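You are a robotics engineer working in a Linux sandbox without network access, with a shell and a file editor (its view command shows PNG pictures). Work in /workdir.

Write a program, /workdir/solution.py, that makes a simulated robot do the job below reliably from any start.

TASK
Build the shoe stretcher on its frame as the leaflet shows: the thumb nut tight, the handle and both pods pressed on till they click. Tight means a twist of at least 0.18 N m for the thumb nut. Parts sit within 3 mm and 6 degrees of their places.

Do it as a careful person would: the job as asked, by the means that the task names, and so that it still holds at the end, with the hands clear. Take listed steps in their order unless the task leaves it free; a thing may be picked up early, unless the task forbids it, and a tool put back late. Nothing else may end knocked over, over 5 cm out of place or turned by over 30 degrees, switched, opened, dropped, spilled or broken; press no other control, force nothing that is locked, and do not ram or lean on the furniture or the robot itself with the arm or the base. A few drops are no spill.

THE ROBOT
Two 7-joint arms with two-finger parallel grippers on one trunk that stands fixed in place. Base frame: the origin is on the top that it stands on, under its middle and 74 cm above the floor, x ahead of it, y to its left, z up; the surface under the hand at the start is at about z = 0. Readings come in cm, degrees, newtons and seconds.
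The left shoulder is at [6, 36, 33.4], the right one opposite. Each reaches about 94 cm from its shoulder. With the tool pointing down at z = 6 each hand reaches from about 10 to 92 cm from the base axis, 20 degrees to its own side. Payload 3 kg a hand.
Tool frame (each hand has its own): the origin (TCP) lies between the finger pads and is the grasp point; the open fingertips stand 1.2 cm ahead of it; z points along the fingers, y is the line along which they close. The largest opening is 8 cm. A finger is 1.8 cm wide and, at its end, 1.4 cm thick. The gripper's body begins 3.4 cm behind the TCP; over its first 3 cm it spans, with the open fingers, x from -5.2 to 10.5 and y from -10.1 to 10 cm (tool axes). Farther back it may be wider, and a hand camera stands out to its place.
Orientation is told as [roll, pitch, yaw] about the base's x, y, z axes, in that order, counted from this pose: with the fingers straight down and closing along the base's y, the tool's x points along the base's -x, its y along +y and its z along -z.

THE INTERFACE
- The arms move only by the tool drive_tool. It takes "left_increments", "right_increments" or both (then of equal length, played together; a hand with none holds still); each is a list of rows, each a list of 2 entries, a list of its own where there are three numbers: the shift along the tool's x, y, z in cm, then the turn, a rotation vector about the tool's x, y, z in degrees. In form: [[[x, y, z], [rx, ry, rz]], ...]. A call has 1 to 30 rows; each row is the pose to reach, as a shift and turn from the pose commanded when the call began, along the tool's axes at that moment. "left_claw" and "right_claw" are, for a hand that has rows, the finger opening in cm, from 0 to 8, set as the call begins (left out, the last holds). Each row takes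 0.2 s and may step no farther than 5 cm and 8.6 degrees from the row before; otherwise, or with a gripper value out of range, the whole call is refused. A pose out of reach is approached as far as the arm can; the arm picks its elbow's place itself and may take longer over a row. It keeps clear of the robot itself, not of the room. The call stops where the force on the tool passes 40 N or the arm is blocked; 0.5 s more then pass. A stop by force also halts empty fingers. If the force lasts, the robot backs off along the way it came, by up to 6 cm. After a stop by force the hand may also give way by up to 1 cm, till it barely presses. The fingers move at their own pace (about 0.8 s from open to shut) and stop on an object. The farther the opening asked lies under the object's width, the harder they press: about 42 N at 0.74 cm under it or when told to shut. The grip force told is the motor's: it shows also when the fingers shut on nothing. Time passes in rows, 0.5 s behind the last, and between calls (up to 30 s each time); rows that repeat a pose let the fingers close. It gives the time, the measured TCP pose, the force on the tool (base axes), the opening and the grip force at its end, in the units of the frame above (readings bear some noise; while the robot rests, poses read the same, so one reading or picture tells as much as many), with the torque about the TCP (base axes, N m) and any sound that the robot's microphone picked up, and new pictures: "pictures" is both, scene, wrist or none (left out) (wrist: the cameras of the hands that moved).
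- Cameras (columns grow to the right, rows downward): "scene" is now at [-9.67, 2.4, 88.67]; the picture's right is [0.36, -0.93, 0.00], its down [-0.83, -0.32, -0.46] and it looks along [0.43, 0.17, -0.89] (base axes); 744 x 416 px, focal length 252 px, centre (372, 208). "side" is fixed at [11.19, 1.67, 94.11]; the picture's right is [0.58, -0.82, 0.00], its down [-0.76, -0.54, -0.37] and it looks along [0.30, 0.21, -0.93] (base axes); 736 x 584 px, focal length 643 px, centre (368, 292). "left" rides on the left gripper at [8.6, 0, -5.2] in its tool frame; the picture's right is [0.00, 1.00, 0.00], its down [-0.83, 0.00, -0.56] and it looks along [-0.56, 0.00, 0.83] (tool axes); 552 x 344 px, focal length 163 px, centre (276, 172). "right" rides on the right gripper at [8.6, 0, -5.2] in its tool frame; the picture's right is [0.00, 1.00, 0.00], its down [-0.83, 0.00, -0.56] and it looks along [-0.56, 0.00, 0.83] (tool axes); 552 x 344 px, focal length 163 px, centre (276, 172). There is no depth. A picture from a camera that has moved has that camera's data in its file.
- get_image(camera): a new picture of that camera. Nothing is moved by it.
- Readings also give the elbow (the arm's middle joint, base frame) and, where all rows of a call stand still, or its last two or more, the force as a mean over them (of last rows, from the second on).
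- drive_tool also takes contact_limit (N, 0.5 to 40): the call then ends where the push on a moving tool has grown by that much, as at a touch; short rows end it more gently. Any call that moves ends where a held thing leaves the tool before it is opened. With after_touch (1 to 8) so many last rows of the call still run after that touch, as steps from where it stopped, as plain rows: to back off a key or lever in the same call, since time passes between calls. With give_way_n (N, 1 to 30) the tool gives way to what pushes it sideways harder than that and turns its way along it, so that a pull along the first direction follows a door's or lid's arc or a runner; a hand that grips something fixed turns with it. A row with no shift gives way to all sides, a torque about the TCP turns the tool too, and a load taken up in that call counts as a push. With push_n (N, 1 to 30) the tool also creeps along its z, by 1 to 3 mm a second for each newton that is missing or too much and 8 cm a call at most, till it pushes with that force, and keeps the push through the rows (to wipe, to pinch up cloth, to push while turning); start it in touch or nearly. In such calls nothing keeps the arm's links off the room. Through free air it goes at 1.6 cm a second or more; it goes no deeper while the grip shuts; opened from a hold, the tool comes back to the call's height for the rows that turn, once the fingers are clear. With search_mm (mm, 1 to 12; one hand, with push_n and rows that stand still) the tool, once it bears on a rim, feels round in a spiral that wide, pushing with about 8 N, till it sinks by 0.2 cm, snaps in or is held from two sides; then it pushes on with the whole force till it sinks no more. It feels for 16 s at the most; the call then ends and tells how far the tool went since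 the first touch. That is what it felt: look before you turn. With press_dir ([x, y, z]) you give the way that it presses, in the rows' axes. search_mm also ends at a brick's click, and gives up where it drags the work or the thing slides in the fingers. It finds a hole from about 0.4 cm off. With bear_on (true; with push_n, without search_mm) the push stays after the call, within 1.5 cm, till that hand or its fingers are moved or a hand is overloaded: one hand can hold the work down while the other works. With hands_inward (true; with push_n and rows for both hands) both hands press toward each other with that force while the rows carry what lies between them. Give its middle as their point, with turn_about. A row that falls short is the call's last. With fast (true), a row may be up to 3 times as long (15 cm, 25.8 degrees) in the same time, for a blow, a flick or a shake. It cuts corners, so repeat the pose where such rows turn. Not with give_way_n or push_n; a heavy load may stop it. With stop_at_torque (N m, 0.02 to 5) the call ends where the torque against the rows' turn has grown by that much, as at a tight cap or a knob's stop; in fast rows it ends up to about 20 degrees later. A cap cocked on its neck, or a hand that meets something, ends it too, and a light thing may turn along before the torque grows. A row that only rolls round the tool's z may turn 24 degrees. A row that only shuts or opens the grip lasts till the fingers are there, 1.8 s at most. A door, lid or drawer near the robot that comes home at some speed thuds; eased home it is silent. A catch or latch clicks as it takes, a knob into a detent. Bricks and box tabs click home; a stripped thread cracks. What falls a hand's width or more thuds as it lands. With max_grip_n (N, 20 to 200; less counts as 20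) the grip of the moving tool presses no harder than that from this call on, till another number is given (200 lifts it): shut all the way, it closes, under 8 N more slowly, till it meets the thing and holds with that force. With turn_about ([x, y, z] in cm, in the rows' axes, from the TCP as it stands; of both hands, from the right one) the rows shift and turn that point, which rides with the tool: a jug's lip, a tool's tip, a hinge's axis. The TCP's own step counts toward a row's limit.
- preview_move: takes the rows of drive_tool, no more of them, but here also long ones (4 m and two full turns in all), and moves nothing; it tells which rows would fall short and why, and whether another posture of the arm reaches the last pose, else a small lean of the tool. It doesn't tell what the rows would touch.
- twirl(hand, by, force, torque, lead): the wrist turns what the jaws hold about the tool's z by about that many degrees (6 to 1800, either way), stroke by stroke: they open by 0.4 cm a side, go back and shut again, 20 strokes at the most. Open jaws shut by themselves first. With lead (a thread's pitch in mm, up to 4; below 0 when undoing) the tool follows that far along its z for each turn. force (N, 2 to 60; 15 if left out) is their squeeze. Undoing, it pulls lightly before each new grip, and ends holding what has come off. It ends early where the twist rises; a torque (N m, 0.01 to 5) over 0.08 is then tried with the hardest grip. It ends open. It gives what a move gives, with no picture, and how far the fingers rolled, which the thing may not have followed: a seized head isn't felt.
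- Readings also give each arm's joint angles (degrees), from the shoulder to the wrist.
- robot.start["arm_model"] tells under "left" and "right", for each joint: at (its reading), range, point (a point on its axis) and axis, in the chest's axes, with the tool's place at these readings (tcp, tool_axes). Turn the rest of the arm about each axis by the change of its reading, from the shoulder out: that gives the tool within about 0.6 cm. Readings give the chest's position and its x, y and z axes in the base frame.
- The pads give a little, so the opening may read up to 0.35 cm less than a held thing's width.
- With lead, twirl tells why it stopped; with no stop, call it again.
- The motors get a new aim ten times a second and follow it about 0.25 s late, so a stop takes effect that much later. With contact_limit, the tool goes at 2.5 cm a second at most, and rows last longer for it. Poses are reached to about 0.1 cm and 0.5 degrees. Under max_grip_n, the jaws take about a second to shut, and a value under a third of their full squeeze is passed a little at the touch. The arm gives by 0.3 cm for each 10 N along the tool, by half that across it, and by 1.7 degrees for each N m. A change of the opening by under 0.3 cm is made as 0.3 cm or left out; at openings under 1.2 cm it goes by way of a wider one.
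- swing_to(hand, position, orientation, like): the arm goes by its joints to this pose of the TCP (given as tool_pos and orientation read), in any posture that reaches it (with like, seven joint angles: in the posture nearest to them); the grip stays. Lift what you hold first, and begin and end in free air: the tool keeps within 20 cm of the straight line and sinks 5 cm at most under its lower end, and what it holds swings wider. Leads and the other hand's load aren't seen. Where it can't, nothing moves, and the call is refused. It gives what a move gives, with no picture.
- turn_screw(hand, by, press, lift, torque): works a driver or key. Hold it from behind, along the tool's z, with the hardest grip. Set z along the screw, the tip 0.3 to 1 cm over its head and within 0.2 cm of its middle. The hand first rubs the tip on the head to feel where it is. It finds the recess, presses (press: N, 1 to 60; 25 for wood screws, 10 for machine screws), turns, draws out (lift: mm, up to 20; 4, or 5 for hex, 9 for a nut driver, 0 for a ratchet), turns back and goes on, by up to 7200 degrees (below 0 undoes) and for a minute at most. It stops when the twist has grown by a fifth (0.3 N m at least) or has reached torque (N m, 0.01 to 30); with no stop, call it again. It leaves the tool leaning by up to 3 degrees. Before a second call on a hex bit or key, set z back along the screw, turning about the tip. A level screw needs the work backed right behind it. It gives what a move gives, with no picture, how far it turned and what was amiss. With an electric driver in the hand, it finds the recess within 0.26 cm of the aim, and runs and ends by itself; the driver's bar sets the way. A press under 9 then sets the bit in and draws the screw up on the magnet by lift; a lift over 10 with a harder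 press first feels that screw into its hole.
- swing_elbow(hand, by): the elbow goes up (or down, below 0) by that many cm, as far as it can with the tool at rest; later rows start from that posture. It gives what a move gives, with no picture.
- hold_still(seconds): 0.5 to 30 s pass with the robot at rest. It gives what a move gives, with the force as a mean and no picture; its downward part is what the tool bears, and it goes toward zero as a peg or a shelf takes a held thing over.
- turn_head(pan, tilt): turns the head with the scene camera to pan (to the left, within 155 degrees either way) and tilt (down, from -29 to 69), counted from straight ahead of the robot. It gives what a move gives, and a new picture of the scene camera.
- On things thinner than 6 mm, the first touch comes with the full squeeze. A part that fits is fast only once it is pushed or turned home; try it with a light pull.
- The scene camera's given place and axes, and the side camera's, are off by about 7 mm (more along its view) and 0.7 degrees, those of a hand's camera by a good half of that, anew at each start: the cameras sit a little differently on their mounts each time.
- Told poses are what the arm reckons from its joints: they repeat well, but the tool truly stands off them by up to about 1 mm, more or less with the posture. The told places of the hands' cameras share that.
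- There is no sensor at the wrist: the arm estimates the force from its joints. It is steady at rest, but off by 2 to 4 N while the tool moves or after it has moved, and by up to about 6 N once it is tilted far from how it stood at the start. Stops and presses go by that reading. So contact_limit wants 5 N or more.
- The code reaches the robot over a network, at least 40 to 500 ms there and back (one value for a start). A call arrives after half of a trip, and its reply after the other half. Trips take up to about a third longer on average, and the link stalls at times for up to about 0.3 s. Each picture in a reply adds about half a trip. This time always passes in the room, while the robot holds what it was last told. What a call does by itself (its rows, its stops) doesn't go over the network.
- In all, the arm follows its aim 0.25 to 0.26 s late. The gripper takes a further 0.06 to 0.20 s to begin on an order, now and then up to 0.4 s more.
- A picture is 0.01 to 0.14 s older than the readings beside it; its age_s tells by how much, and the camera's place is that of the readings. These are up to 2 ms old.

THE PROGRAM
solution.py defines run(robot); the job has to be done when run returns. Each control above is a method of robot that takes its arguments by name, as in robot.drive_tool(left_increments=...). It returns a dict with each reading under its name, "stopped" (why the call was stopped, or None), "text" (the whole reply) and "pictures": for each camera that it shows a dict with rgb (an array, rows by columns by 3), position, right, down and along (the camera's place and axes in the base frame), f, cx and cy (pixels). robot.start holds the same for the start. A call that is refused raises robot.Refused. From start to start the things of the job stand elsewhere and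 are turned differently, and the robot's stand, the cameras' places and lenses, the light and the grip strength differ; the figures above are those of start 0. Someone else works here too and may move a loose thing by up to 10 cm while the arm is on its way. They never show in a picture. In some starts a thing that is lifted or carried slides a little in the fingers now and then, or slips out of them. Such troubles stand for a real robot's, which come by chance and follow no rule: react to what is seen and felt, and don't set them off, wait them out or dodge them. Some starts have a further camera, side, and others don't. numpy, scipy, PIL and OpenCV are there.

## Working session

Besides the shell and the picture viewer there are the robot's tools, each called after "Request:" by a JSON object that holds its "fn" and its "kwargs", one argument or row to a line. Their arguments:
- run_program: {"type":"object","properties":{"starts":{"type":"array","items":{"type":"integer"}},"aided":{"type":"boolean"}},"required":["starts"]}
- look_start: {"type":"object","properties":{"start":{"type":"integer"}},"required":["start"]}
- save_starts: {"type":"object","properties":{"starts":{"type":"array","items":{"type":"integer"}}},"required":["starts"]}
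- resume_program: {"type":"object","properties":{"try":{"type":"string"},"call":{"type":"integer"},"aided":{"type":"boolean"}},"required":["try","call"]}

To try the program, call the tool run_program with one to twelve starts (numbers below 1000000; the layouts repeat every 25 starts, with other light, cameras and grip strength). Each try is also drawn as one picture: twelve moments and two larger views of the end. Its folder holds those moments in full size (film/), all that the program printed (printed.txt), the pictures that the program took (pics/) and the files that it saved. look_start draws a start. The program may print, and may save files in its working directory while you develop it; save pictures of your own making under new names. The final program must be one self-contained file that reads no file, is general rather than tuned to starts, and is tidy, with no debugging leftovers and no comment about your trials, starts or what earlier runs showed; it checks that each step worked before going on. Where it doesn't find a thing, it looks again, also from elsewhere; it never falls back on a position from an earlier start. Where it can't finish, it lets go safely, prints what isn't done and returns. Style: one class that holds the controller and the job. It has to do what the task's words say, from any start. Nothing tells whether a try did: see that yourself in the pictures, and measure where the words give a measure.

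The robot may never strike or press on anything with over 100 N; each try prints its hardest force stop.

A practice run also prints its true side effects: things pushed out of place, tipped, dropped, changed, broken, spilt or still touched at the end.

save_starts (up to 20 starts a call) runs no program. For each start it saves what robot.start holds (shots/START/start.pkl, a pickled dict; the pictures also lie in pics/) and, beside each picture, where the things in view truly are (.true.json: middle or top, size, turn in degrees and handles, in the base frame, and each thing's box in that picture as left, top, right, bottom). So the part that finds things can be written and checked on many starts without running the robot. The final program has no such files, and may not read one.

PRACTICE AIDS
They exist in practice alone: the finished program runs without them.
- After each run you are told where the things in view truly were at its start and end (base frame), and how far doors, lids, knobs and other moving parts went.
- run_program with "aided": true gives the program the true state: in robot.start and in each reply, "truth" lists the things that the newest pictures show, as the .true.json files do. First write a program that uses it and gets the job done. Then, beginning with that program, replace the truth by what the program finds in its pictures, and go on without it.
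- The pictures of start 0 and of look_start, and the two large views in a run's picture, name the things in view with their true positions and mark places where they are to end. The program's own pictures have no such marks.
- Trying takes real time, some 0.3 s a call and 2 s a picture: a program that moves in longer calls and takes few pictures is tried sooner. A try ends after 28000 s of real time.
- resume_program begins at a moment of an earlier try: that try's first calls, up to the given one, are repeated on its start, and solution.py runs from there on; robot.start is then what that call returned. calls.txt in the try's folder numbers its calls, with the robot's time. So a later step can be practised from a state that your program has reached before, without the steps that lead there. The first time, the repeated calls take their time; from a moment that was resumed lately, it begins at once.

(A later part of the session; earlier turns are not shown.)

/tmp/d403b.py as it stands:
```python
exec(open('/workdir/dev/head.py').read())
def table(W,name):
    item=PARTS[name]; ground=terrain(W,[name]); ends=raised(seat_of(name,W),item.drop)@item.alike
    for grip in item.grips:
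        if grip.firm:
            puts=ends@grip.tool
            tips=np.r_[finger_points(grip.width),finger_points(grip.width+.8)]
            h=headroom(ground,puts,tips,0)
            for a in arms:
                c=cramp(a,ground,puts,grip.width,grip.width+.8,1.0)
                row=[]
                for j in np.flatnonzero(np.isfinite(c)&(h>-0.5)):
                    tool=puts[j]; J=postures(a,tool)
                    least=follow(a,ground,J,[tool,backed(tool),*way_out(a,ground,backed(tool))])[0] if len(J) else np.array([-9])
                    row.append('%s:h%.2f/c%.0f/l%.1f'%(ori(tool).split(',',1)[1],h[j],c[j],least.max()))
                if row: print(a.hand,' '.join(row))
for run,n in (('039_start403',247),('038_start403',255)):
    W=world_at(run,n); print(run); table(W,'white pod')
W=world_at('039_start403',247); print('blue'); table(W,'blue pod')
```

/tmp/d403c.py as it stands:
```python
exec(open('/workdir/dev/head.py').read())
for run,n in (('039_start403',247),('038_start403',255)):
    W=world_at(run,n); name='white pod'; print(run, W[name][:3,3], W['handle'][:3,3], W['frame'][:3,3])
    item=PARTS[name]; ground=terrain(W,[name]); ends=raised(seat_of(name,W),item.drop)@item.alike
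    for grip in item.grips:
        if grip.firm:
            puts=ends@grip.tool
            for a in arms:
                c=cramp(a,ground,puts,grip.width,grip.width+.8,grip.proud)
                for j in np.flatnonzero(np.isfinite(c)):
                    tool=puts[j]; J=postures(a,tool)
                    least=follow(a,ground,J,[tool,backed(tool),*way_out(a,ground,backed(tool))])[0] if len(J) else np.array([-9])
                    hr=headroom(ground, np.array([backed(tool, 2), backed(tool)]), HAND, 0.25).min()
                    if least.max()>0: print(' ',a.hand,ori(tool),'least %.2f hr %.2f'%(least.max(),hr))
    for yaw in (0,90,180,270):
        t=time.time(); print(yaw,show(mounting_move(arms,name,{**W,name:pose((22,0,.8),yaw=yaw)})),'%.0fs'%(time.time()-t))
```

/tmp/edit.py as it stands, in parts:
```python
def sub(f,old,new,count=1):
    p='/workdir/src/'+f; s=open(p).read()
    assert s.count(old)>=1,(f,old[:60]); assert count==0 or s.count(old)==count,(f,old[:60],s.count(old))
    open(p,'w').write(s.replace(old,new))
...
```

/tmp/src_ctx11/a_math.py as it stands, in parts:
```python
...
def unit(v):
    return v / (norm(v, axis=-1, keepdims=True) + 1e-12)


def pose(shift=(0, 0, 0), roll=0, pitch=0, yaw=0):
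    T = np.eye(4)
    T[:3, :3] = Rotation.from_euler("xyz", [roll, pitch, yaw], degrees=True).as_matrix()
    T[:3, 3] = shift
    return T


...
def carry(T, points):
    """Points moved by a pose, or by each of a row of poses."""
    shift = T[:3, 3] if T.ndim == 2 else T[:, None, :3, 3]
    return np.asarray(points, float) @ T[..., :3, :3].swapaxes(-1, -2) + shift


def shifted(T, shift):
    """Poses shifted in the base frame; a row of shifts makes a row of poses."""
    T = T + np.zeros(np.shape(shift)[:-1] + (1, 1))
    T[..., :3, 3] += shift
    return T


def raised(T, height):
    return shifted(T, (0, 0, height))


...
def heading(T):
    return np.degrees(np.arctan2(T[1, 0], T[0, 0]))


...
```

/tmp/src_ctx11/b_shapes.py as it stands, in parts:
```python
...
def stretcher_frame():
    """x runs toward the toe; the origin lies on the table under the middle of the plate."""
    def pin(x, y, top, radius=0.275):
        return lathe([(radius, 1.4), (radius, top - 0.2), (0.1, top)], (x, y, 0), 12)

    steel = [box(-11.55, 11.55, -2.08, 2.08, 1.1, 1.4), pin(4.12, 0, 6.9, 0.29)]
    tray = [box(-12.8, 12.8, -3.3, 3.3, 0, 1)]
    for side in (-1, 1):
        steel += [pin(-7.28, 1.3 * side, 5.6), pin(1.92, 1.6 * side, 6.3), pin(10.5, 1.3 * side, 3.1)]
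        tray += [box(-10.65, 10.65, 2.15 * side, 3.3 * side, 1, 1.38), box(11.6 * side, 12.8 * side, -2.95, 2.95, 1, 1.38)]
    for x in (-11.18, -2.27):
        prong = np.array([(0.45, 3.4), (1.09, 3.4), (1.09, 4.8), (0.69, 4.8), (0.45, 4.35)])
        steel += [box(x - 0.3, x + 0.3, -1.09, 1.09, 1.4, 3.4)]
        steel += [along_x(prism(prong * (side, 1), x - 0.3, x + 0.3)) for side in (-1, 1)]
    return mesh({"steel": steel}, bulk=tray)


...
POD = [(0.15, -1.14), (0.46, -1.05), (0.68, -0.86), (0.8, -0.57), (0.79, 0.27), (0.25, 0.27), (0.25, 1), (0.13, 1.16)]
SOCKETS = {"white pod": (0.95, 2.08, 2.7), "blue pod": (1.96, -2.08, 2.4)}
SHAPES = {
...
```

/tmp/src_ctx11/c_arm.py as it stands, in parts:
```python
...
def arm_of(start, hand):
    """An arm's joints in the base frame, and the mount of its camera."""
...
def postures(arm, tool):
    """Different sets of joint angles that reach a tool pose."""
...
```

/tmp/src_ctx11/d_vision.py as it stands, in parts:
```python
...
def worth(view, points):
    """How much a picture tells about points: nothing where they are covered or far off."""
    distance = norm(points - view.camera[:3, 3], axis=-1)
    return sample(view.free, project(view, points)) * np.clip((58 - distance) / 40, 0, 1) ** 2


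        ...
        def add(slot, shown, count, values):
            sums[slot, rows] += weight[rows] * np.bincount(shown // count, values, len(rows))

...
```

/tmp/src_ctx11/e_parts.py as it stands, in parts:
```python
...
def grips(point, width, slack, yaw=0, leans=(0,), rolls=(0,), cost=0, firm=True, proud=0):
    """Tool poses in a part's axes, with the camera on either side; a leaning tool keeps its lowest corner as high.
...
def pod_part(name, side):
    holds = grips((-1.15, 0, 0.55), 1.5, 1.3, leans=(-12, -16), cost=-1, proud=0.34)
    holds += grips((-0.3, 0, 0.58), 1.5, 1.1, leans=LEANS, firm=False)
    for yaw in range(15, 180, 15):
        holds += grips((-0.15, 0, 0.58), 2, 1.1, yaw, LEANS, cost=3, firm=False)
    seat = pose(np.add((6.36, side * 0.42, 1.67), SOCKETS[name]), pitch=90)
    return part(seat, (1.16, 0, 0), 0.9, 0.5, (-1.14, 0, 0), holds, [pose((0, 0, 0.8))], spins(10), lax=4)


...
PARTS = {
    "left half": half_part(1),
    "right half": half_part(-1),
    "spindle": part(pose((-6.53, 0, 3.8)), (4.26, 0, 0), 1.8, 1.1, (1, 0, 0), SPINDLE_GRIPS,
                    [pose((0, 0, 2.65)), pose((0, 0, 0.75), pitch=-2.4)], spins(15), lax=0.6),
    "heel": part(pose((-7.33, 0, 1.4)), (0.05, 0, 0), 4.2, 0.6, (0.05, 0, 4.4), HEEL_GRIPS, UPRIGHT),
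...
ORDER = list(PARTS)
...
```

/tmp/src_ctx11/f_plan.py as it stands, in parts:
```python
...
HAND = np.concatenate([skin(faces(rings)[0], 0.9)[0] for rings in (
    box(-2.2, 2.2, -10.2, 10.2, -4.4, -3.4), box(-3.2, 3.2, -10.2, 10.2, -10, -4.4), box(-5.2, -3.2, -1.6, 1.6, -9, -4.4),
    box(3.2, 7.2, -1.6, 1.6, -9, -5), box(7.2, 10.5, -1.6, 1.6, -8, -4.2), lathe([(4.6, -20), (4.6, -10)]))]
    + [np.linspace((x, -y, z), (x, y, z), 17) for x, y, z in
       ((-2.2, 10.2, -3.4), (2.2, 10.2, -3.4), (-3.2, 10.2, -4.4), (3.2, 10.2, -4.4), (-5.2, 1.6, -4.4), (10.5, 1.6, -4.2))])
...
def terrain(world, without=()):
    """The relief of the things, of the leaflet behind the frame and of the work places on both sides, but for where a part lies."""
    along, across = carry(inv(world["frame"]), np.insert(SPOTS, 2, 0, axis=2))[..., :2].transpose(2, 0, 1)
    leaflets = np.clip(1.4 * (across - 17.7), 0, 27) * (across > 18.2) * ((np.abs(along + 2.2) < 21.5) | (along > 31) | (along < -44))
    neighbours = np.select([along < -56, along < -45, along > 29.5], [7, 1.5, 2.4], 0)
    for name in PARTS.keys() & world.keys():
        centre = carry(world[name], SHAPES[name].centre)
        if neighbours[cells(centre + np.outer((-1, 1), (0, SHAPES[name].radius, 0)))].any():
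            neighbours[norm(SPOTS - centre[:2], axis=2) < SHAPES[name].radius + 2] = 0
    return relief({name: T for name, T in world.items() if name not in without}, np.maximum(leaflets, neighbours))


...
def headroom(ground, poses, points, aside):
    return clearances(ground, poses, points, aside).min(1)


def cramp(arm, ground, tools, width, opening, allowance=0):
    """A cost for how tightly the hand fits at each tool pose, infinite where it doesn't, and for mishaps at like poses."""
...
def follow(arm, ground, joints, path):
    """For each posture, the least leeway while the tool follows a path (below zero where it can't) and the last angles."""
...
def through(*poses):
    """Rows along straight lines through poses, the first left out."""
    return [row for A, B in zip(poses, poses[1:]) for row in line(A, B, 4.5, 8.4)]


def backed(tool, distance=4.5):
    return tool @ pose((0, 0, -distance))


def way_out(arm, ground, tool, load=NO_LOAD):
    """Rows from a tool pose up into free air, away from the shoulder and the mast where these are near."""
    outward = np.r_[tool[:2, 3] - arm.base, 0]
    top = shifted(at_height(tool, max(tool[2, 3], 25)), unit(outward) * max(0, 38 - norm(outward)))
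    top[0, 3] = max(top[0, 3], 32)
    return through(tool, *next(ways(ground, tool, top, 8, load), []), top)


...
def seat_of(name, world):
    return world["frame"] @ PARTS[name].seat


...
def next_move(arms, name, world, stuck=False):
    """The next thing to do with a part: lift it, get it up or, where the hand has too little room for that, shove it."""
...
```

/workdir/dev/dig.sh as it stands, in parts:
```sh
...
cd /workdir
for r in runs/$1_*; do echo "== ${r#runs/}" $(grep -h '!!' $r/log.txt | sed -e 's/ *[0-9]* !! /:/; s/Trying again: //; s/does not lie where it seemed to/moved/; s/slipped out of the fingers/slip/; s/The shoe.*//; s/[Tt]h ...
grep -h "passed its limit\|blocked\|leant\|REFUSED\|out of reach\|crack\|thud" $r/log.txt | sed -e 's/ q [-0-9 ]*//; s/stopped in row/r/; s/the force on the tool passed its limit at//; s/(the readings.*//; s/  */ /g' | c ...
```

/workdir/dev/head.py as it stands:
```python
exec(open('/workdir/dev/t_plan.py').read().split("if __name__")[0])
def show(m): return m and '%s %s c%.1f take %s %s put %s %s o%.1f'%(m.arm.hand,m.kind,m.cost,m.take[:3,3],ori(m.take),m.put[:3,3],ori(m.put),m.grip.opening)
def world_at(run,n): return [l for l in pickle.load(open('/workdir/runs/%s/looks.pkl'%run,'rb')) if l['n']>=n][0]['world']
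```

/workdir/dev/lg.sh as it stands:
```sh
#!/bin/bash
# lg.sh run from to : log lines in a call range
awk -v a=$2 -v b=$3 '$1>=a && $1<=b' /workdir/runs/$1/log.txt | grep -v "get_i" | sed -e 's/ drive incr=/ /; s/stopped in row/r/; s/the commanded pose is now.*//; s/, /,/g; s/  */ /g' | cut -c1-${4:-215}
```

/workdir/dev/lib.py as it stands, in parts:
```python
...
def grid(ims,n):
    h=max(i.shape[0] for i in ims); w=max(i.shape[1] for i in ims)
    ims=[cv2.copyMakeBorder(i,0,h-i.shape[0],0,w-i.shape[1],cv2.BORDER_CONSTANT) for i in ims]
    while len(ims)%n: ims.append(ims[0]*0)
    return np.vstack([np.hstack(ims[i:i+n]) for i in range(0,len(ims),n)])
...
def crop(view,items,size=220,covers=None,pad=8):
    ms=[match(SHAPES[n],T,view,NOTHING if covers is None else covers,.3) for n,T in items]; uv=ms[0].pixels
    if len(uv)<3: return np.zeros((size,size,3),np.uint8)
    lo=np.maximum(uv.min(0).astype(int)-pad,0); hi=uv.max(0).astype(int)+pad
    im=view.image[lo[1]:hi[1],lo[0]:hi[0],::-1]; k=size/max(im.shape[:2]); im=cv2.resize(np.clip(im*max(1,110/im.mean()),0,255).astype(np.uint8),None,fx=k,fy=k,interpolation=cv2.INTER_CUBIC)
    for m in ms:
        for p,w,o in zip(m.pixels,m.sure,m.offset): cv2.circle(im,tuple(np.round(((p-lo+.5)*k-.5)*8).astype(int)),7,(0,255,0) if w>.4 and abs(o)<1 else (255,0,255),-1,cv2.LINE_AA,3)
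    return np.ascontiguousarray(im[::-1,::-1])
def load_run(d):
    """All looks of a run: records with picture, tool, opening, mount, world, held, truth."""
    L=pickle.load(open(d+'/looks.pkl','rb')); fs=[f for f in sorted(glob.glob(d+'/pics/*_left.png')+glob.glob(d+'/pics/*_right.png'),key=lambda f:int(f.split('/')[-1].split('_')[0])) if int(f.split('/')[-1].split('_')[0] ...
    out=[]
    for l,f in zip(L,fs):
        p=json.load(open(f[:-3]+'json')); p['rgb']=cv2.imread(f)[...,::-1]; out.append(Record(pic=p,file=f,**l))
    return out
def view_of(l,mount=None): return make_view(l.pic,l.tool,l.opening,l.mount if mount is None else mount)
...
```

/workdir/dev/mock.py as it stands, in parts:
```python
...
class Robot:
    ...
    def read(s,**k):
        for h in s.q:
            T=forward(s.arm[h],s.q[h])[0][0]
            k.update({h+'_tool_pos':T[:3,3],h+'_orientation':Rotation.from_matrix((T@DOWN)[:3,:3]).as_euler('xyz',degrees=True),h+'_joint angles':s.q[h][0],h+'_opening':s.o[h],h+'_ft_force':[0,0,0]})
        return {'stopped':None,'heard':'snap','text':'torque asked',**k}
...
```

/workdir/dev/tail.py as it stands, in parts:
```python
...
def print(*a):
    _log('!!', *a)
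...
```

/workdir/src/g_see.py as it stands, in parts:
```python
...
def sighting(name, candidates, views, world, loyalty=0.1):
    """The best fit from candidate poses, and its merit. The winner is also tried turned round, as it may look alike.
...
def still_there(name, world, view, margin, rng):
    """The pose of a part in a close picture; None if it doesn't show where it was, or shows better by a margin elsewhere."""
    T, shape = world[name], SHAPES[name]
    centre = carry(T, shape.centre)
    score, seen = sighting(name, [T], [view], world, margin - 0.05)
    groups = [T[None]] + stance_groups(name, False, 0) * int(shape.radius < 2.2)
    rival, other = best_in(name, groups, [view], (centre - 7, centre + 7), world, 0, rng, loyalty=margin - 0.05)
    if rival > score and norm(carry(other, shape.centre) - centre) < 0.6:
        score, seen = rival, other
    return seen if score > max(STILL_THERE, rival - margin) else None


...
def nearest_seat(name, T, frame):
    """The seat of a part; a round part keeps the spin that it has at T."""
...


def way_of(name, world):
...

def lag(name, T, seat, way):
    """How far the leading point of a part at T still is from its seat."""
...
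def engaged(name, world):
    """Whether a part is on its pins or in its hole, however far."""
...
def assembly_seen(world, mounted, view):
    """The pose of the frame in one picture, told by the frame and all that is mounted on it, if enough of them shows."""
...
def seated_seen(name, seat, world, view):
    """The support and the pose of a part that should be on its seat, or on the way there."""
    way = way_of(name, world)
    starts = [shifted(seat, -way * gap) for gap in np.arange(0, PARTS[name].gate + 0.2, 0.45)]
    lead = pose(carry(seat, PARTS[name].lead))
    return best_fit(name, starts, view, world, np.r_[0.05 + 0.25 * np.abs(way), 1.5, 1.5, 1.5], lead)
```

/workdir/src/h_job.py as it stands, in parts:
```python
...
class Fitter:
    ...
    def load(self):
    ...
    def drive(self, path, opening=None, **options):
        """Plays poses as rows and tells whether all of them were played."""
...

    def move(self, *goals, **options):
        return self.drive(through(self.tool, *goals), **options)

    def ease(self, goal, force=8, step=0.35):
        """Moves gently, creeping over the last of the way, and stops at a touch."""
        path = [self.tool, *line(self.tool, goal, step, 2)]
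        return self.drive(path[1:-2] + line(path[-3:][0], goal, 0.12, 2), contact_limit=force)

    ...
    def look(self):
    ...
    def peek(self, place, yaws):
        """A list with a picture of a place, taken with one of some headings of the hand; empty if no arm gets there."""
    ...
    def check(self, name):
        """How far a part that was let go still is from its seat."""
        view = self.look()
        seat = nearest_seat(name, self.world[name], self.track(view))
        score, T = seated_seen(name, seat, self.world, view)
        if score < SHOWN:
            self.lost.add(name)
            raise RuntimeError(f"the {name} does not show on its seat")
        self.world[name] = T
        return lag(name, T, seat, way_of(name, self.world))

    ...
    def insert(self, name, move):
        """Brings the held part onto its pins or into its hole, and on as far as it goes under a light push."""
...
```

```bash
cd /workdir; export OMP_NUM_THREADS=1; ls shots | tr '\n' ' '; sed -i "s/('039_start403',247),('038_start403',255)/('039_start403',255),/" /tmp/d403b.py /tmp/d403c.py; sed -i '$d' /tmp/d403b.py; python /tmp/d403b.py; python /tmp/d403c.py; cat src/c_arm.py
```

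```text
0 1 10 100040 10038 1035 11 12 13 131 14 15 16 17 18 19 2 20 20039 2036 21 22 23 232 24 25 26 27 28 29 3 333 4 434 5 500041 5037 6 7 8 9 900042 900043 900044 999999 039_start403
left 78,-40:h-0.10/c1/l-7.5 78,-50:h-0.15/c1/l-7.0 78,-60:h-0.22/c3/l-2.2 78,-70:h-0.30/c3/l0.6
right 78,-40:h-0.10/c1/l-7.5 78,-50:h-0.15/c1/l-7.5 78,-60:h-0.22/c3/l-1.3 78,-70:h-0.30/c3/l0.6
left 74,-30:h-0.26/c3/l-10.4 74,-40:h-0.16/c0/l-5.5 74,-50:h-0.16/c1/l-4.8 74,-60:h-0.20/c1/l0.1 74,-70:h-0.30/c3/l1.9 74,-80:h-0.36/c6/l1.9
right 74,-30:h-0.26/c3/l-10.4 74,-40:h-0.16/c0/l-5.5 74,-50:h-0.16/c1/l-4.9 74,-60:h-0.20/c1/l0.0 74,-70:h-0.30/c3/l1.9 74,-80:h-0.36/c6/l1.9
039_start403 [15.55 10.54  0.8 ] [36.52 25.53  3.8 ] [36.56  9.73  0.  ]
  left 0,74,-60 least 0.06 hr 2.29
  right 0,74,-60 least 0.01 hr 2.29
0 None 1s
90 None 1s
180 None 0s
270 None 1s

# ---------------------------------------------------------------- arm kinematics

COLUMN_RADII = np.array([9.6, 9.6, 6.7, 5.3, 8.1, 8.3, 12, 12, 9, 14])
LIMB_RADII = np.array([6.5, 6, 5.5, 4, 2.9, 4.9, 7.2, 5, 5, 4.5, 4.2, 4.2, 1.8, 3, 3])


def arm_of(start, hand):
    """An arm's joints in the base frame, and the mount of its camera."""
    model, chest = start["arm_model"][hand], start["chest position"]
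    tool = pose(np.add(model["tcp"], chest))
    tool[:3, :3] = Rotation.from_matrix(np.transpose(model["tool_axes"])).as_matrix()
    axis, point = unit(np.array(model["axis"], float)), np.add(model["point"], chest)
    cross = np.cross(np.eye(3), axis[:, None])
    low, high = np.transpose(model["range"])
    mount = inv(tool_pose(start[f"{hand}_tool_pos"], *start[f"{hand}_orientation"])) @ camera_pose(start["pictures"][hand])
    return Record(hand=hand, at=np.array(model["at"]), low=low, high=high, axis=axis, cross=cross, square=cross @ cross,
                  point=point, base=point[0, :2], side=-np.sign(axis[0, 2]), tool=tool, mount=mount, mishaps=[])


def forward(arm, joints):
    """Tool poses, joint points and joint axes for rows of joint angles."""
    angle = np.radians(joints - arm.at)[..., None, None]
    turns = np.eye(3) + np.sin(angle) * arm.cross + (1 - np.cos(angle)) * arm.square
    R, t = np.tile(np.eye(3), (len(joints), 1, 1)), np.zeros((len(joints), 3))
    points, axes = [], []
    for i in range(7):
        points.append(R @ arm.point[i] + t)
        axes.append(R @ arm.axis[i])
        R = R @ turns[:, i]
        t = points[-1] - R @ arm.point[i]
    tool = np.tile(np.eye(4), (len(joints), 1, 1))
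    tool[:, :3, :3], tool[:, :3, 3] = R @ arm.tool[:3, :3], R @ arm.tool[:3, 3] + t
    return tool, np.stack(points, 1), np.stack(axes, 1)


def inverse(arm, goal, joints, rounds):
    """Moves rows of joint angles by least steps toward a tool pose; tells which of them got there."""
    low, high = arm.low + 1.5, arm.high - 1.5
    for remaining in range(rounds, -1, -1):
        tool, points, axes = forward(arm, joints)
        turn = Rotation.from_matrix(goal[:3, :3] @ tool[:, :3, :3].transpose(0, 2, 1)).as_rotvec()
        error = np.c_[goal[:3, 3] - tool[:, :3, 3], 20 * turn]
        there = norm(error, axis=1) < 0.15
        if there.all() or not remaining:
            return joints, there
        J = np.concatenate([np.cross(axes, tool[:, None, :3, 3] - points), 20 * axes], 2)
        J = J * np.where((joints <= low) | (joints >= high), 0.2, 1)[..., None]
        move = np.degrees(J @ np.linalg.solve(J.transpose(0, 2, 1) @ J + np.eye(6), error[..., None]))[..., 0]
        move *= np.minimum(1, 30 / (np.abs(move).max(1, keepdims=True) + 1e-9))
        joints = np.clip(joints + move, low, high)


def arm_balls(arm, joints):
    """Centres of the balls that fill both arms' columns (COLUMN_RADII) and this arm from the elbow on (LIMB_RADII)."""
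    tool, point, axis = forward(arm, joints)
    shoulder, wrist = point[:, 1], point[:, 5]
    column = [shoulder - (0, 0, h) for h in (27, 21, 15, 9)] + [shoulder + s * axis[:, 1] for s in (-6, 6)]
    column += [shoulder * (1, -1, 1) - (0, 0, h) for h in (27, 21, 15, 0)]
    limb = [point[:, 3]] + [wrist + back * arm.side * axis[:, 4] - aside * axis[:, 5]
                            for back, aside in ((28, 0), (22, 0), (15, 5), (8, 6.6), (0, 7), (0, 0))]
    hand = [(0, 0, -24), (0, 0, -19), (0, 0, -14), (0, -7, -6.5), (0, 7, -6.5), (8, 0, -6), (0, -3.5, -1), (0, 3.5, -1)]
    return np.stack(column, 1), np.concatenate([np.stack(limb, 1), carry(tool, hand)], 1)


def postures(arm, tool):
    """Different sets of joint angles that reach a tool pose."""
    x, y, _ = tool[:3, 3] - arm.point[0]
    bearing = arm.side * np.degrees(np.arctan2(y, x))
    wrists = ((0, 60), (-70, 25), (70, 25))
    seeds = [(swing - bearing, 15, -swing, 130, *wrist, roll) for swing, wrist, roll in product(range(-70, 71, 35), wrists, (-160, -45, 70))]
    joints, there = inverse(arm, tool, np.clip(seeds, arm.low, arm.high), 14)
    return joints[there & ((np.abs(joints[:, 4]) < 100) | (joints[:, 5] > 15))]
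```

```bash
cd /workdir; export OMP_NUM_THREADS=1; grep "passed its limit" runs/03[0-8]*/log.txt | sed -e 's/ q [-0-9 ]*//; s/stopped in row/r/; s/the force on the tool passed its limit at//; s/(the readings.*//; s/  */ /g; s/runs.//; s/.log.txt//' | cut -c1-190
python - <<'E'
import sys; sys.path.insert(0,'/tmp')
from edit import *
sub('e_parts.py','''    holds = grips((-1.15, 0, 0.55), 1.5, 1.3, leans=(-12, -16), cost=-1, proud=0.34)
''','''    holds = [grip for cost, proud in ((-1, 0.36), (1, 0.52))
             for grip in grips((-1.15, 0, 0.55), 1.5, 1.3, leans=(-12, -16), cost=cost, proud=proud)]
''')
sub('f_plan.py','''    """The relief of the things, of the leaflet behind the frame and of the work places on both sides, but for where a part lies."""
''','''    """The relief of the things, of the leaflet and the wall behind the frame and of the work places on both sides."""
''')
sub('f_plan.py','''    neighbours = np.select(''','''    leaflets[across > 38] = 100
    neighbours = np.select(''')
E
cat > dev/t_margin.py <<'E'
exec(open('/workdir/dev/head.py').read())
rng=np.random.default_rng(int(sys.argv[1])); stands=sorted(glob.glob('/workdir/shots/*/start.pkl'))
from collections import defaultdict
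def usable_puts(arms,name,W):
    item=PARTS[name]; ground=terrain(W,[name]); ends=raised(seat_of(name,W),item.drop)@item.alike; n=0; best=0; seen=set()
    for grip in sorted(item.grips,key=lambda g:g.cost):
        if grip.firm:
            puts=ends@grip.tool
            for a in arms:
                c=cramp(a,ground,puts,grip.width,grip.width+.8,grip.proud)
                for j in np.argsort(c)[:np.isfinite(c).sum()]:
                    tool=puts[j]; key=(a.hand,tool.round(2).tobytes())
                    if key in seen: continue
                    seen.add(key); J=postures(a,tool)
                    least=follow(a,ground,J,[tool,backed(tool),*way_out(a,ground,backed(tool))])[0] if len(J) else np.array([-9])
                    if least.max()>.6 and headroom(ground,np.array([backed(tool,2),backed(tool)]),HAND,.25).min()>.2:
                        n+=1
                        if n>=6: return n
    return n
for fy in eval(sys.argv[2]):
    res=defaultdict(list)
    for k in range(int(sys.argv[3])):
        S=pickle.load(open(rng.choice(stands),'rb')); arms=[arm_of(S,h) for h in ('left','right')]
        W={'frame':pose((36.5+rng.uniform(-.2,.2),fy+rng.uniform(-.2,.2),0),yaw=-90+rng.uniform(-.5,.5))}
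        W['rest']=pose((24,fy+10,0),yaw=-90+rng.uniform(-15,15)); W['board']=pose((48.5,fy+13,0),yaw=-90)
        for name in ORDER:
            res[name].append(usable_puts(arms,name,W)); W[name]=seat_of(name,W)
    print(fy,{n:min(v) for n,v in res.items()},flush=True)
E
(python dev/t_margin.py 1 "[9.8,14.8,19.8]" 10 > /tmp/m1.txt &  python dev/t_margin.py 2 "[9.8,29.8,39.8]" 10 > /tmp/m2.txt; wait); cat /tmp/m1.txt /tmp/m2.txt
```

```text
031_start64: 77 222 . R drive incr=9 cont=8 > [31.8, 18.42, 2.02] [0.2, -14.9, -1.1] F [1.7, 1.9, 1.0] o 0.0STOP r 9 (right hand): 40 N (the reading 
031_start66:309 743 . L drive incr=17 claw=3.2 > [51.63, 43.22, 5.78] [0.1, 29.9, -40.1] F [0.3, 0.0, -2.4] o 3.24STOP r 17 (left hand): 40 N (the reading 
031_start68:190 415 . L twirl by=720 forc=20 torq=0.3 lead=1.0 > [36.41, 5.59, 7.5] [-0.2, -0.3, -123.4] F [-0.4, 0.6, -0.8] o 2.38STOP 40 N 
032_start156:158 287 . L drive incr=2 cont=9 > [36.53, 26.59, 6.91] [2.2, 0.2, 0.7] F [-1.8, -1.3, 2.1] o 3.78STOP r 2 (left hand): 80 N 
032_start174: 79 184 . L drive incr=1 > [45.42, 24.21, 4.58] [-0.1, 0.5, 90.6] F [-0.9, -0.2, 1.2] o 0.0STOP r 1 (left hand): 40 N 
032_start174:327 788 . L drive incr=15 push=30 pres=[-0.0, -0.0, 1.0] > [39.09, 32.32, 6.7] [0.2, -0.3, -60.2] F [-0.8, 0.9, 2.5] o 0.03STOP r 3 (left hand): 47 N 
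032_start174:357 841 . L drive incr=15 push=30 pres=[-0.0, 0.0, 1.0] > [33.96, 31.32, 6.42] [0.1, 0.0, -120.1] F [-2.2, -0.6, -0.8] o 0.0STOP r 2 (left hand): 40 N 
033_start210:438 1076 . L drive incr=13 cont=10 > [34.35, 31.45, 1.55] [0.0, 35.0, 85.5] F [0.9, 1.0, 2.0] o 3.02STOP r 13 (left hand): 40 N (the reading 
034_start305:289 681 . L drive incr=1 claw=0.0 > [36.37, 31.83, 1.38] [0.3, 9.9, 93.7] F [-0.2, -2.6, 1.0] o 2.2STOP r 1 (left hand): 40 N 
034_start306:164 294 . L drive incr=3 cont=9 > [36.68, 26.58, 6.94] [1.9, 0.4, 0.7] F [0.1, -1.2, 1.2] o 3.8STOP r 3 (left hand): 67 N 
034_start311:362 946 . R drive incr=20 cont=12 > [53.48, 7.64, 2.73] [-0.4, 30.1, 179.4] F [4.2, 0.6, 1.4] o 0.0STOP r 12 (right hand): 40 N (the readin 
035_start324:247 630 . L drive incr=15 push=30 pres=[-0.0, 0.0, 1.0] > [39.16, 32.31, 6.72] [-0.1, -0.1, -60.1] F [1.1, -0.9, 3.2] o 0.02STOP r 4 (left hand): 41 N 
035_start324:275 681 . L drive incr=15 push=30 pres=[-0.0, -0.0, 1.0] > [34.02, 31.36, 6.41] [0.4, 0.1, -119.5] F [-2.1, 0.2, 5.2] o 0.04STOP r 2 (left hand): 42 N 
037_start420:319 934 . L drive incr=15 push=30 pres=[-0.0, 0.0, 1.0] > [34.08, 21.3, 6.45] [-0.2, 0.0, -120.3] F [0.9, 1.2, 1.6] o 0.0STOP r 3 (left hand): 43 N 
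038_start406:376 983 . L drive incr=15 push=30 pres=[-0.0, -0.0, 1.0] > [33.92, 21.3, 6.45] [0.3, -0.1, -120.6] F [-1.1, -2.0, 0.3] o 0.0STOP r 3 (left hand): 46 N 
038_start424:433 1156 . L drive incr=15 push=30 pres=[0.0, -0.0, 1.0] > [33.97, 31.37, 6.4] [0.2, -0.1, -120.1] F [1.0, -0.4, 4.1] o 0.03STOP r 2 (left hand): 40 N 
9.8 {'left half': 6, 'right half': 6, 'spindle': 6, 'heel': 6, 'yoke': 6, 'nut': 6, 'wheel': 6, 'handle': 6, 'white pod': 4, 'blue pod': 6}
14.8 {'left half': 6, 'right half': 6, 'spindle': 6, 'heel': 6, 'yoke': 6, 'nut': 6, 'wheel': 6, 'handle': 6, 'white pod': 5, 'blue pod': 6}
19.8 {'left half': 6, 'right half': 6, 'spindle': 6, 'heel': 6, 'yoke': 6, 'nut': 6, 'wheel': 6, 'handle': 6, 'white pod': 4, 'blue pod': 6}
9.8 {'left half': 6, 'right half': 6, 'spindle': 6, 'heel': 6, 'yoke': 6, 'nut': 6, 'wheel': 6, 'handle': 6, 'white pod': 4, 'blue pod': 6}
29.8 {'left half': 6, 'right half': 6, 'spindle': 6, 'heel': 6, 'yoke': 6, 'nut': 6, 'wheel': 6, 'handle': 6, 'white pod': 4, 'blue pod': 6}
39.8 {'left half': 6, 'right half': 6, 'spindle': 6, 'heel': 6, 'yoke': 6, 'nut': 6, 'wheel': 6, 'handle': 6, 'white pod': 4, 'blue pod': 6}
```

```bash
cd /workdir; export OMP_NUM_THREADS=1; dev/lg.sh 032_start156 153 161 200;  dev/lg.sh 034_start306 160 167 200; echo; for r in 038_start406 039_start520 037_start420; do grep -A5 -m1 "MEAS yoke.*miss \[ *-\?0\.[0-9]* *-\?0\.[0-9]* *-1\.[3-6]" runs/$r/log.txt | grep -v "get_i\|MEAS" | sed 's/  */ /g; s/stopped in row/r/' | cut -c1-170; done
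```

```text
153 281 MEAS yoke s0.88 slid [-0.02 -0. 0.01 -0.88 -0.06 -0.21] miss [-0.08 -0.01 -1.5 ] [-0.9 0.2 -0.4] fr [ 0.01 -0. -0.05] c [36.52 26.65 7.4 ] TRUE@153 [36.6,26.7,7.4] -90.0 1
154 283 . L 2 > [36.42,26.61,8.12] [0.0,-0.1,0.1] F [1.0,-2.4,-0.6] o 3.78 q 60 0 -44 170 -3 10 19 
155 283 MEAS yoke s0.88 slid [-0.03 0. 0.02 -0.91 -0.15 -0.18] miss [-0.01 0.03 -1.37] [-0.9 0.2 -0.5] fr [ 0.01 0. -0.06] c [36.45 26.62 7.25] TRUE@155 [36.5,26.6,7.3] -90.0 1
156 285 . L 6 cont=7 > [36.46,26.64,7.35] [0.1,-0.1,0.0] F [0.6,-1.2,-0.9] o 3.78 q 61 2 -41 169 9 8 10 
157 285 MEAS yoke s0.86 slid [-0.04 0.01 0.03 -1.02 -0.26 -0.16] miss [-0.07 -0.01 -0.57] [-1.2 0.4 -0.4] fr [ 0. 0.01 -0.05] c [36.51 26.65 6.47] TRUE@157 [36.6,26.6,6.5] -90.0 1
158 287 . L 2 cont=9 > [36.53,26.59,6.91] [2.2,0.2,0.7] F [-1.8,-1.3,2.1] o 3.78 q 64 4 -44 168 5 9 15 STOP r 2 (left hand): the force on the tool passed its limit at 80 N (the readings 
159 287 MEAS yoke s0.73 slid [-0.05 0.01 0.05 -1.21 -0.24 -0.07] miss [-0.08 0.03 -0.13] [-3.5 -0. -0.8] fr [ 0.06 0.03 -0.07] c [36.58 26.64 6.01] TRUE@159 [36.6,26.6,6.1] -89.0 2
160 289 . L 1 claw=4.5 > [36.43,26.53,7.1] [2.0,0.1,0.6] F [0.9,-0.4,0.0] o 4.48 q 65 3 -45 169 2 9 17 
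161 291 . L 4 > [36.43,26.48,11.58] [2.0,0.0,0.7] F [0.4,-0.9,-0.3] o 4.48 q 61 -13 -51 168 -32 23 41 
160 290 . L 2 > [36.6,26.6,8.24] [0.0,-0.1,0.3] F [0.6,1.0,-0.3] o 3.8 q 60 -1 -44 169 -3 10 19 
161 290 MEAS yoke s0.90 slid [-0.01 0. 0. -0.54 -0.2 0.03] miss [-0.04 0.04 -1.46] [-0.6 0.3 -0.2] fr [ 0.01 -0.02 -0.02] c [36.61 26.6 7.39] TRUE@161 [36.6,26.6,7.4] -90.0 0
162 292 . L 8 cont=7 > [36.55,26.63,7.32] [0.0,-0.1,0.4] F [0.0,0.5,0.8] o 3.8 q 61 2 -40 169 10 8 10 
163 292 MEAS yoke s0.86 slid [-0.01 0. 0. -0.58 -0.15 0.01] miss [ 0. 0.03 -0.55] [-0.7 0.2 -0.3] fr [-0. -0. -0.03] c [36.56 26.63 6.47] TRUE@163 [36.6,26.6,6.5] -90.0 0
164 294 . L 3 cont=9 > [36.68,26.58,6.94] [1.9,0.4,0.7] F [0.1,-1.2,1.2] o 3.8 q 69 4 -48 168 10 9 11 STOP r 3 (left hand): the force on the tool passed its limit at 67 N (the readings 
165 294 MEAS yoke s0.79 slid [-0.01 0. 0.01 -0.48 -0.15 0.09] miss [-0.01 0.02 -0.21] [-2.4 -0.3 -0.5] fr [ 0.1 -0.03 -0.07] c [36.68 26.61 6.08] TRUE@165 [36.6,26.6,6.2] -89.0 2
166 296 . L 1 claw=4.5 > [36.54,26.67,7.13] [1.4,0.3,0.7] F [0.8,-0.6,-0.5] o 4.5 q 69 3 -49 169 9 9 12 
167 298 . L 4 > [36.55,26.53,11.62] [1.4,0.3,0.7] F [0.0,-0.9,-1.5] o 4.5 q 63 -14 -55 168 -33 23 41 

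221 514 . L drive incr=8 cont=7 > [36.64, 26.58, 7.35] [-0.1, -0.1, 179.9] F [-0.6, -0.4, 0.9] o 3.77 q 7 1 8 169 -2 8 -161 
223 517 . L drive incr=1 claw=4.5 > [36.64, 26.57, 7.35] [-0.1, 0.0, 179.9] F [-0.8, -0.3, 1.2] o 4.48 q 7 1 8 169 -2 8 -161 
224 518 . L drive incr=4 > [36.61, 26.61, 11.77] [-0.1, 0.0, 179.9] F [-1.1, -1.0, -1.1] o 4.48 q 9 -10 8 170 4 19 -165 
225 518 SEAT yoke s0.88 off [-0. -0.04 0.01] [0.1 0.1 0. ] 
162 370 . L drive incr=7 cont=7 > [36.51, 26.64, 7.4] [0.0, -0.1, 0.1] F [-0.6, 0.5, 2.9] o 3.79 q 48 1 -30 169 5 8 13 
164 372 . L drive incr=1 claw=4.5 > [36.48, 26.63, 7.35] [0.0, -0.1, 0.1] F [-0.9, 0.0, 2.4] o 4.49 q 48 1 -29 169 5 8 13 
165 373 . L drive incr=4 > [36.39, 26.7, 11.83] [0.1, -0.1, 0.1] F [-1.4, 0.1, 0.5] o 4.49 q 47 -12 -36 170 -21 20 31 
166 373 SEAT yoke s0.81 off [-0. -0.02 0.03] [ 0.1 -0.4 -0. ] 
168 387 . L drive incr=2 > [36.44, 26.65, 8.32] [-1.1, 0.5, -0.9] F [1.4, -1.9, -0.5] o 3.8 q 66 -1 -51 170 0 11 15 
170 390 . L drive incr=7 cont=7 > [36.45, 26.65, 7.45] [-1.1, 0.5, -0.8] F [-0.2, 0.2, 2.0] o 3.8 q 69 2 -48 169 16 9 3 
172 392 . L drive incr=1 claw=4.5 > [36.46, 26.65, 7.46] [-1.1, 0.5, -0.8] F [-0.3, 0.1, 2.4] o 4.49 q 69 2 -47 169 16 9 3 
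```

```bash
cd /workdir; export OMP_NUM_THREADS=1; cat > /tmp/sp2.py <<'E'
exec(open('/workdir/dev/lib.py').read())
for run in sorted(glob.glob('/workdir/runs/03[89]_*')):
    L=load_run(run); out=[]
    n0=[int(x.split()[0]) for x in open(run+'/log.txt') if 'SEAT spindle' in x][-1]
    n1=([int(x.split()[0]) for x in open(run+'/log.txt') if 'MEAS wheel' in x]+[999])[0]
    for l in L:
        if n0<l.n<n1 and len(out)<5:
            seat=nearest_seat('spindle',l.world['spindle'],l.world['frame']); c=carry(seat,[3,0,0]); cam=(l.tool@l.mount)[:3,3]; d=unit(cam-c)
            if abs(d[0])>.4 and abs(d[1])<.6 and norm(cam-c)<27:
                v=view_of(l)
                if worth(v,c)<.4: continue
                W=dict(l.world); fr=assembly_seen(W,['left half','right half'],v); seat=nearest_seat('spindle',W['spindle'],fr)
                s,T=seated_seen('spindle',seat,W,v); out.append('%d:s%.2f l%.2f'%(l.n,s,lag('spindle',T,seat,way_of('spindle',W))))
    if out: print(run[-3:],' '.join(out),flush=True)
E
python /tmp/sp2.py
```

```text
400 192:s0.87 l-0.03 246:s0.88 l0.00 249:s0.90 l-0.03 285:s0.80 l0.01 287:s0.81 l0.02
401 164:s0.77 l0.05 166:s0.72 l0.07 168:s0.81 l0.07 170:s0.68 l0.01 173:s0.79 l0.01
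402 169:s0.85 l-0.02
404 163:s0.85 l0.02 165:s0.72 l0.01 167:s0.82 l0.04 169:s0.82 l0.02 171:s0.83 l-0.01
406 218:s0.79 l-0.03 220:s0.88 l-0.04 222:s0.84 l-0.02 225:s0.72 l-0.08 253:s0.79 l-0.05
407 181:s0.75 l0.03 183:s0.77 l0.05 185:s0.80 l0.03 187:s0.84 l0.03 190:s0.80 l-0.00
408 178:s0.84 l0.02 180:s0.78 l0.02 182:s0.84 l0.02 185:s0.81 l0.02
409 149:s0.81 l-0.02 151:s0.79 l-0.02 153:s0.80 l-0.02 156:s0.85 l-0.01 172:s0.85 l-0.00
410 186:s0.76 l0.06 188:s0.78 l0.06 190:s0.81 l0.07 192:s0.76 l0.07 195:s0.78 l0.08
424 312:s0.78 l-0.03 314:s0.80 l-0.03 316:s0.78 l-0.06 319:s0.79 l-0.06
409 156:s0.80 l-0.02 158:s0.81 l-0.04 160:s0.79 l-0.03 163:s0.85 l-0.03
511 156:s0.48 l-0.00 209:s0.63 l1.62 266:s0.60 l-0.03 323:s0.61 l1.52 378:s0.62 l1.51
512 137:s0.78 l0.05 139:s0.77 l0.04 141:s0.75 l0.01 143:s0.75 l0.03 145:s0.73 l0.04
514 162:s0.81 l0.03 164:s0.84 l0.02 166:s0.81 l0.02 168:s0.85 l0.02 171:s0.86 l0.02
515 156:s0.75 l0.05 158:s0.77 l0.05 160:s0.81 l0.05 163:s0.82 l0.03 187:s0.81 l-0.04
516 157:s0.81 l0.01 159:s0.83 l0.00 161:s0.78 l-0.01 164:s0.83 l0.01
517 176:s0.85 l0.04 178:s0.81 l0.03 180:s0.78 l0.03 183:s0.83 l0.02 208:s0.80 l-0.05
518 167:s0.79 l0.06 194:s0.84 l-0.02 196:s0.80 l-0.02 198:s0.82 l-0.02 200:s0.78 l-0.01
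519 135:s0.76 l-0.03 137:s0.79 l-0.01 139:s0.94 l-0.01 142:s0.86 l-0.04 155:s0.65 l0.04
520 159:s0.76 l0.06 161:s0.79 l0.05 163:s0.77 l0.05 166:s0.80 l0.06 175:s0.78 l0.05
```

```bash
cd /workdir; export OMP_NUM_THREADS=1; python - <<'E'
import sys; sys.path.insert(0,'/tmp')
from edit import *
sub('g_see.py','''    """The support and the pose of a part that should be on its seat, or on the way there."""
    way = way_of(name, world)
    starts = [shifted(seat, -way * gap) for gap in np.arange(0, PARTS[name].gate + 0.2, 0.45)]
''','''    """The support and the pose of a part that should be on its seat, or on the way there. The spindle may ride on a collar."""
    way, fork = way_of(name, world), world["frame"] @ pose((FORKS[0], 0, 3.8))
    starts = [shifted(seat, -way * gap) for gap in np.arange(0, PARTS[name].gate + 0.2, 0.45)]
    starts += [fork @ pose((slide, 0, 0), pitch=-9) @ inv(fork) @ seat for slide in (-0.4, 0.4) if name == "spindle"]
''')
sub('b_shapes.py','    for x in (-11.18, -2.27):\n','    for x in FORKS:\n')
sub('b_shapes.py','''SOCKETS = {''','''FORKS = (-11.18, -2.27)
SOCKETS = {''')
sub('h_job.py','''        """How far a part that was let go still is from its seat."""
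        view = self.look()
''','''        """How far a part that was let go still is from its seat. The spindle's height shows only from the side."""
        sideways = heading(self.world["frame"]) + np.array([60, 90, 120, -60, -90, -120])
        views = self.peek(carry(self.world[name], PARTS[name].press), sideways) if name == "spindle" else []
        view = views[0] if views else self.look()
''')
sub('g_see.py','''    if rival > score and norm(carry(other, shape.centre) - centre) < 0.6:
''','''    if rival > score + 0.1 * (name == "spindle") and norm(carry(other, shape.centre) - centre) < 0.6:
''')
sub('h_job.py','''    def move(self, *goals, **options):
        return self.drive(through(self.tool, *goals), **options)
''','''    def move(self, *goals, **options):
        """Goes through free air and tells whether the arm got there."""
        arrived = self.drive(through(self.tool, *goals), **options)
        if "passed its limit" in (self.state["stopped"] or ""):
            raise RuntimeError("the hand ran into something")
        return arrived
''')
E
sed -i "s/runs\/03\[89\]_\*/runs\/039_*/" /tmp/sp2.py; python /tmp/sp2.py; for r in runs/03[5-9]_*; do grep "SEE spindle" $r/log.txt | awk '$NF==1' | head -2 | sed 's/\[ */[/; s/  */ /g' | awk '{gsub(/\[/,""); printf "%s %s %s  ", $5,$6,$7} END {print ""}'; done | awk 'NF==6{d=sqrt(($2-$5)^2+($3-$6)^2); if (d>0.08) print $1,$4,d}'
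```

```text
409 156:s0.80 l-0.02 158:s0.81 l-0.04 160:s0.79 l-0.03 163:s0.85 l-0.03
511 156:s0.72 l1.39 209:s0.73 l1.34 266:s0.73 l1.29 323:s0.75 l1.30 378:s0.74 l1.27
512 137:s0.78 l0.05 139:s0.77 l0.04 141:s0.75 l0.01 143:s0.75 l0.03 145:s0.73 l0.04
514 162:s0.81 l0.03 164:s0.84 l0.02 166:s0.81 l0.02 168:s0.85 l0.02 171:s0.86 l0.02
515 156:s0.75 l0.05 158:s0.77 l0.05 160:s0.81 l0.05 163:s0.82 l0.03 187:s0.81 l-0.04
516 157:s0.81 l0.01 159:s0.83 l0.00 161:s0.78 l-0.01 164:s0.83 l0.01
517 176:s0.85 l0.04 178:s0.81 l0.03 180:s0.78 l0.03 183:s0.83 l0.02 208:s0.80 l-0.05
518 167:s0.79 l0.06 194:s0.84 l-0.02 196:s0.80 l-0.02 198:s0.82 l-0.02 200:s0.78 l-0.01
519 135:s0.76 l-0.03 137:s0.79 l-0.01 139:s0.94 l-0.01 142:s0.86 l-0.04 155:s0.65 l0.04
520 159:s0.76 l0.06 161:s0.79 l0.05 163:s0.77 l0.05 166:s0.80 l0.06 175:s0.78 l0.05
1.98 1.89 1.45465
1.57 1.48 1.45121
1.32 0.74 16.7158
1.54 0.87 15.0034
1.93 1.80 0.349285
1.89 1.61 1.10041
1.71 1.77 0.604152
1.85 1.80 0.304138
```

```bash
cd /workdir; export OMP_NUM_THREADS=1; python - <<'E'
import sys; sys.path.insert(0,'/tmp')
from edit import *
sub('g_see.py','''    """The pose of a part in a close picture; None if it doesn't show where it was, or shows better by a margin elsewhere."""
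''','''    """The pose of a part in a close picture; None if it doesn't show where it was, or shows better by a margin elsewhere.

    A rod fits about as well when slid along itself, so it takes more to shift the spindle.
    """
''')
E
cat > /tmp/d513.py <<'E'
exec(open('/workdir/dev/head.py').read())
if sys.argv[1]=='a':
    W=world_at('039_start513',297); 
    for T in (W['blue pod'],pose((62.1,38.3,.8),yaw=45),pose((62.1,38.3,.8),yaw=-135)):
        t=time.time(); print(T[:3,3],T[2,:3],show(next_move(arms,'blue pod',{**W,'blue pod':T})),'%.0fs'%(time.time()-t),flush=True)
    W=world_at('039_start403',255)
    t=time.time(); print(show(next_move(arms,'white pod',W)),'%.0fs'%(time.time()-t),flush=True)
else:
    W=world_at('039_start511',109); fork=W['frame']@pose((FORKS[0],0,3.8)); seat=seat_of('spindle',W)
    for slide in (-.45,.3,.45):
        W['spindle']=fork@pose((slide,0,0),pitch=-9)@inv(fork)@seat
        for stuck in (False,True):
            t=time.time(); print(slide,engaged('spindle',W),stuck,show(next_move(arms,'spindle',W,stuck)),'%.0fs'%(time.time()-t),flush=True)
E
(python /tmp/d513.py a > /tmp/m1.txt & python /tmp/d513.py b > /tmp/m2.txt; wait); cat /tmp/m1.txt /tmp/m2.txt; grep -n "blue pod" runs/039_start513/log.txt | tail -n +9 | cut -c1-150 | head -12
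```

```text
[61.64 37.93  1.07] [0.67 0.06 0.74] None 21s
[62.1 38.3  0.8] [0. 0. 1.] left stage c21.5 take [61.99 38.19  1.57] 0,-15,-75 put [44.88 39.9   1.57] 0,-15,-80 o3.1 65s
[62.1 38.3  0.8] [-0.  0.  1.] left stage c10.3 take [62.21 38.41  1.57] 0,-15,-90 put [45.12 40.1   1.57] 0,-15,-95 o3.1 3s
left mount c5.1 take [16.38  9.74  1.55] 0,-16,136 put [39.34  1.72  5.52] 0,74,-70 o2.8 2s
-0.45 False False left stage c5.2 take [36.55 12.69  6.14] 0,-9,-90 put [ 18.98 -12.14   1.88] 0,-2,-80 o2.9 3s
-0.45 False True left stage c5.2 take [36.55 12.69  6.14] 0,-9,-90 put [ 18.98 -12.14   1.88] 0,-2,-80 o2.9 2s
0.3 True False left mount c6.1 take [36.54 15.55  5.23] 0,-9,-90 put [36.54 15.68  4.42] 0,0,-90 o2.5 1s
0.3 True True left stage c7.5 take [36.55 11.97  6.33] 0,6,-90 put [ 18.98 -12.13   2.07] 0,13,-80 o2.9 3s
0.45 True False left mount c1.1 take [36.54 15.4   5.23] 0,-9,-90 put [36.54 15.68  4.42] 0,0,-90 o2.5 0s
0.45 True True left stage c5.2 take [36.54 15.4   5.23] 0,-9,-90 put [18.34 -8.52  1.39] 0,-2,-80 o2.5 1s
359:337  1000 SEE blue pod 1.79 [61.9  37.97  1.05] hd 88 up [ 0.82 -0.08  0.57] 2 
360:337  1000 PLAN blue pod left shove c30.1 take [65.02 38.93  1.55] 0,-15,-90 put [56.02 38.93  1.55] 0,-15,-90 w0.0 n15 29.6s
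370:347  1048 SEE blue pod 1.68 [61.91 37.99  1.11] hd 75 up [ 0.81 -0.15  0.57] 2 
373:350  1056 SEE blue pod 1.89 [61.86 37.85  0.79] hd -103 up [-0.97 -0.24 -0.03] 3 
374:350  1056 PLAN blue pod left right c17.2 take [61.88 37.92  2.09] 0,-30,-77 put [45.62 41.07  1.55] 0,45,60 w3.3 n42 14.7s
376:352  1078 SEE blue pod 1.62 [61.8  38.29  0.99] hd -50 up [-0.96 -0.27 -0.06] 1 
377:352  1078 SEE blue pod 2.09 [62.11 37.9   0.8 ] hd 42 up [-0. -0.  1.] 1 
378:352  1078 !! The blue pod does not lie where it seemed to.
379:352  1078 PLAN blue pod left stage c24.8 take [61.9  37.89  1.56] 0,-25,-48 put [44.88 39.9   1.57] 0,-15,-50 w3.1 n20 63.2s
382:355  1111 SEE blue pod 2.35 [62.15 38.03  0.8 ] hd 40 up [-0.  0.  1.] 1 
383:355  1111 SEE blue pod 2.44 [62.12 38.04  0.8 ] hd 49 up [ 0. -0.  1.] 1 
389:362  1122 MEAS blue pod s0.83 slid [-0.02 -0.19 -0.01  0.31 -0.88  1.08] miss [-11.73 -39.49   0.04] [-57.4  68.6  -0. ] fr [ 0.15 -0.03  0.01] c 
```

```bash
cd /workdir; export OMP_NUM_THREADS=1; cat > /tmp/bp.py <<'E'
exec(open('/workdir/dev/lib.py').read())
L=load_run('/workdir/runs/039_start513'); true=pose((62.12,38.04,.8),yaw=45); ims=[]
for ns in ((311,315),(322,326),(333,337)):
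    ls=[l for l in L if ns[0]<=l.n<=ns[1]]; V=[view_of(l) for l in ls]; W={k:v for k,v in ls[-1].world.items() if k!='blue pod'}
    s,T=sighting('blue pod',[true],V,W); print([l.n for l in ls],[v.camera[:3,3].round(0) for v in V],'true %.2f'%s,T[:3,3],heading(T))
    s,T2=sighting('blue pod',[ls[-1].world['blue pod']],V,W); print('   lead %.2f'%s,T2[:3,3],T2[2,:3])
    ims+=[crop(v,[('blue pod',T)],200,pad=12) for v in V]
cv2.imwrite('/workdir/pics/look.png',grid(ims,6))
E
python /tmp/bp.py
```

```text
[312, 315] [array([62., 48., 20.]), array([72., 38., 23.])] true 1.67 [62.1  38.11  0.8 ] 45.88471591826638
   lead 1.71 [61.92 37.97  1.2 ] [0.85 0.06 0.52]
[323, 326] [array([60., 48., 20.]), array([72., 40., 25.])] true 1.62 [62.12 38.09  0.8 ] 47.12878079425708
   lead 1.68 [61.89 37.99  1.12] [ 0.88 -0.13  0.46]
[334, 337] [array([60., 48., 20.]), array([72., 40., 26.])] true 1.72 [62.14 38.09  0.8 ] 45.78446360018251
   lead 1.79 [61.9  37.97  1.04] [ 0.82 -0.08  0.57]
```

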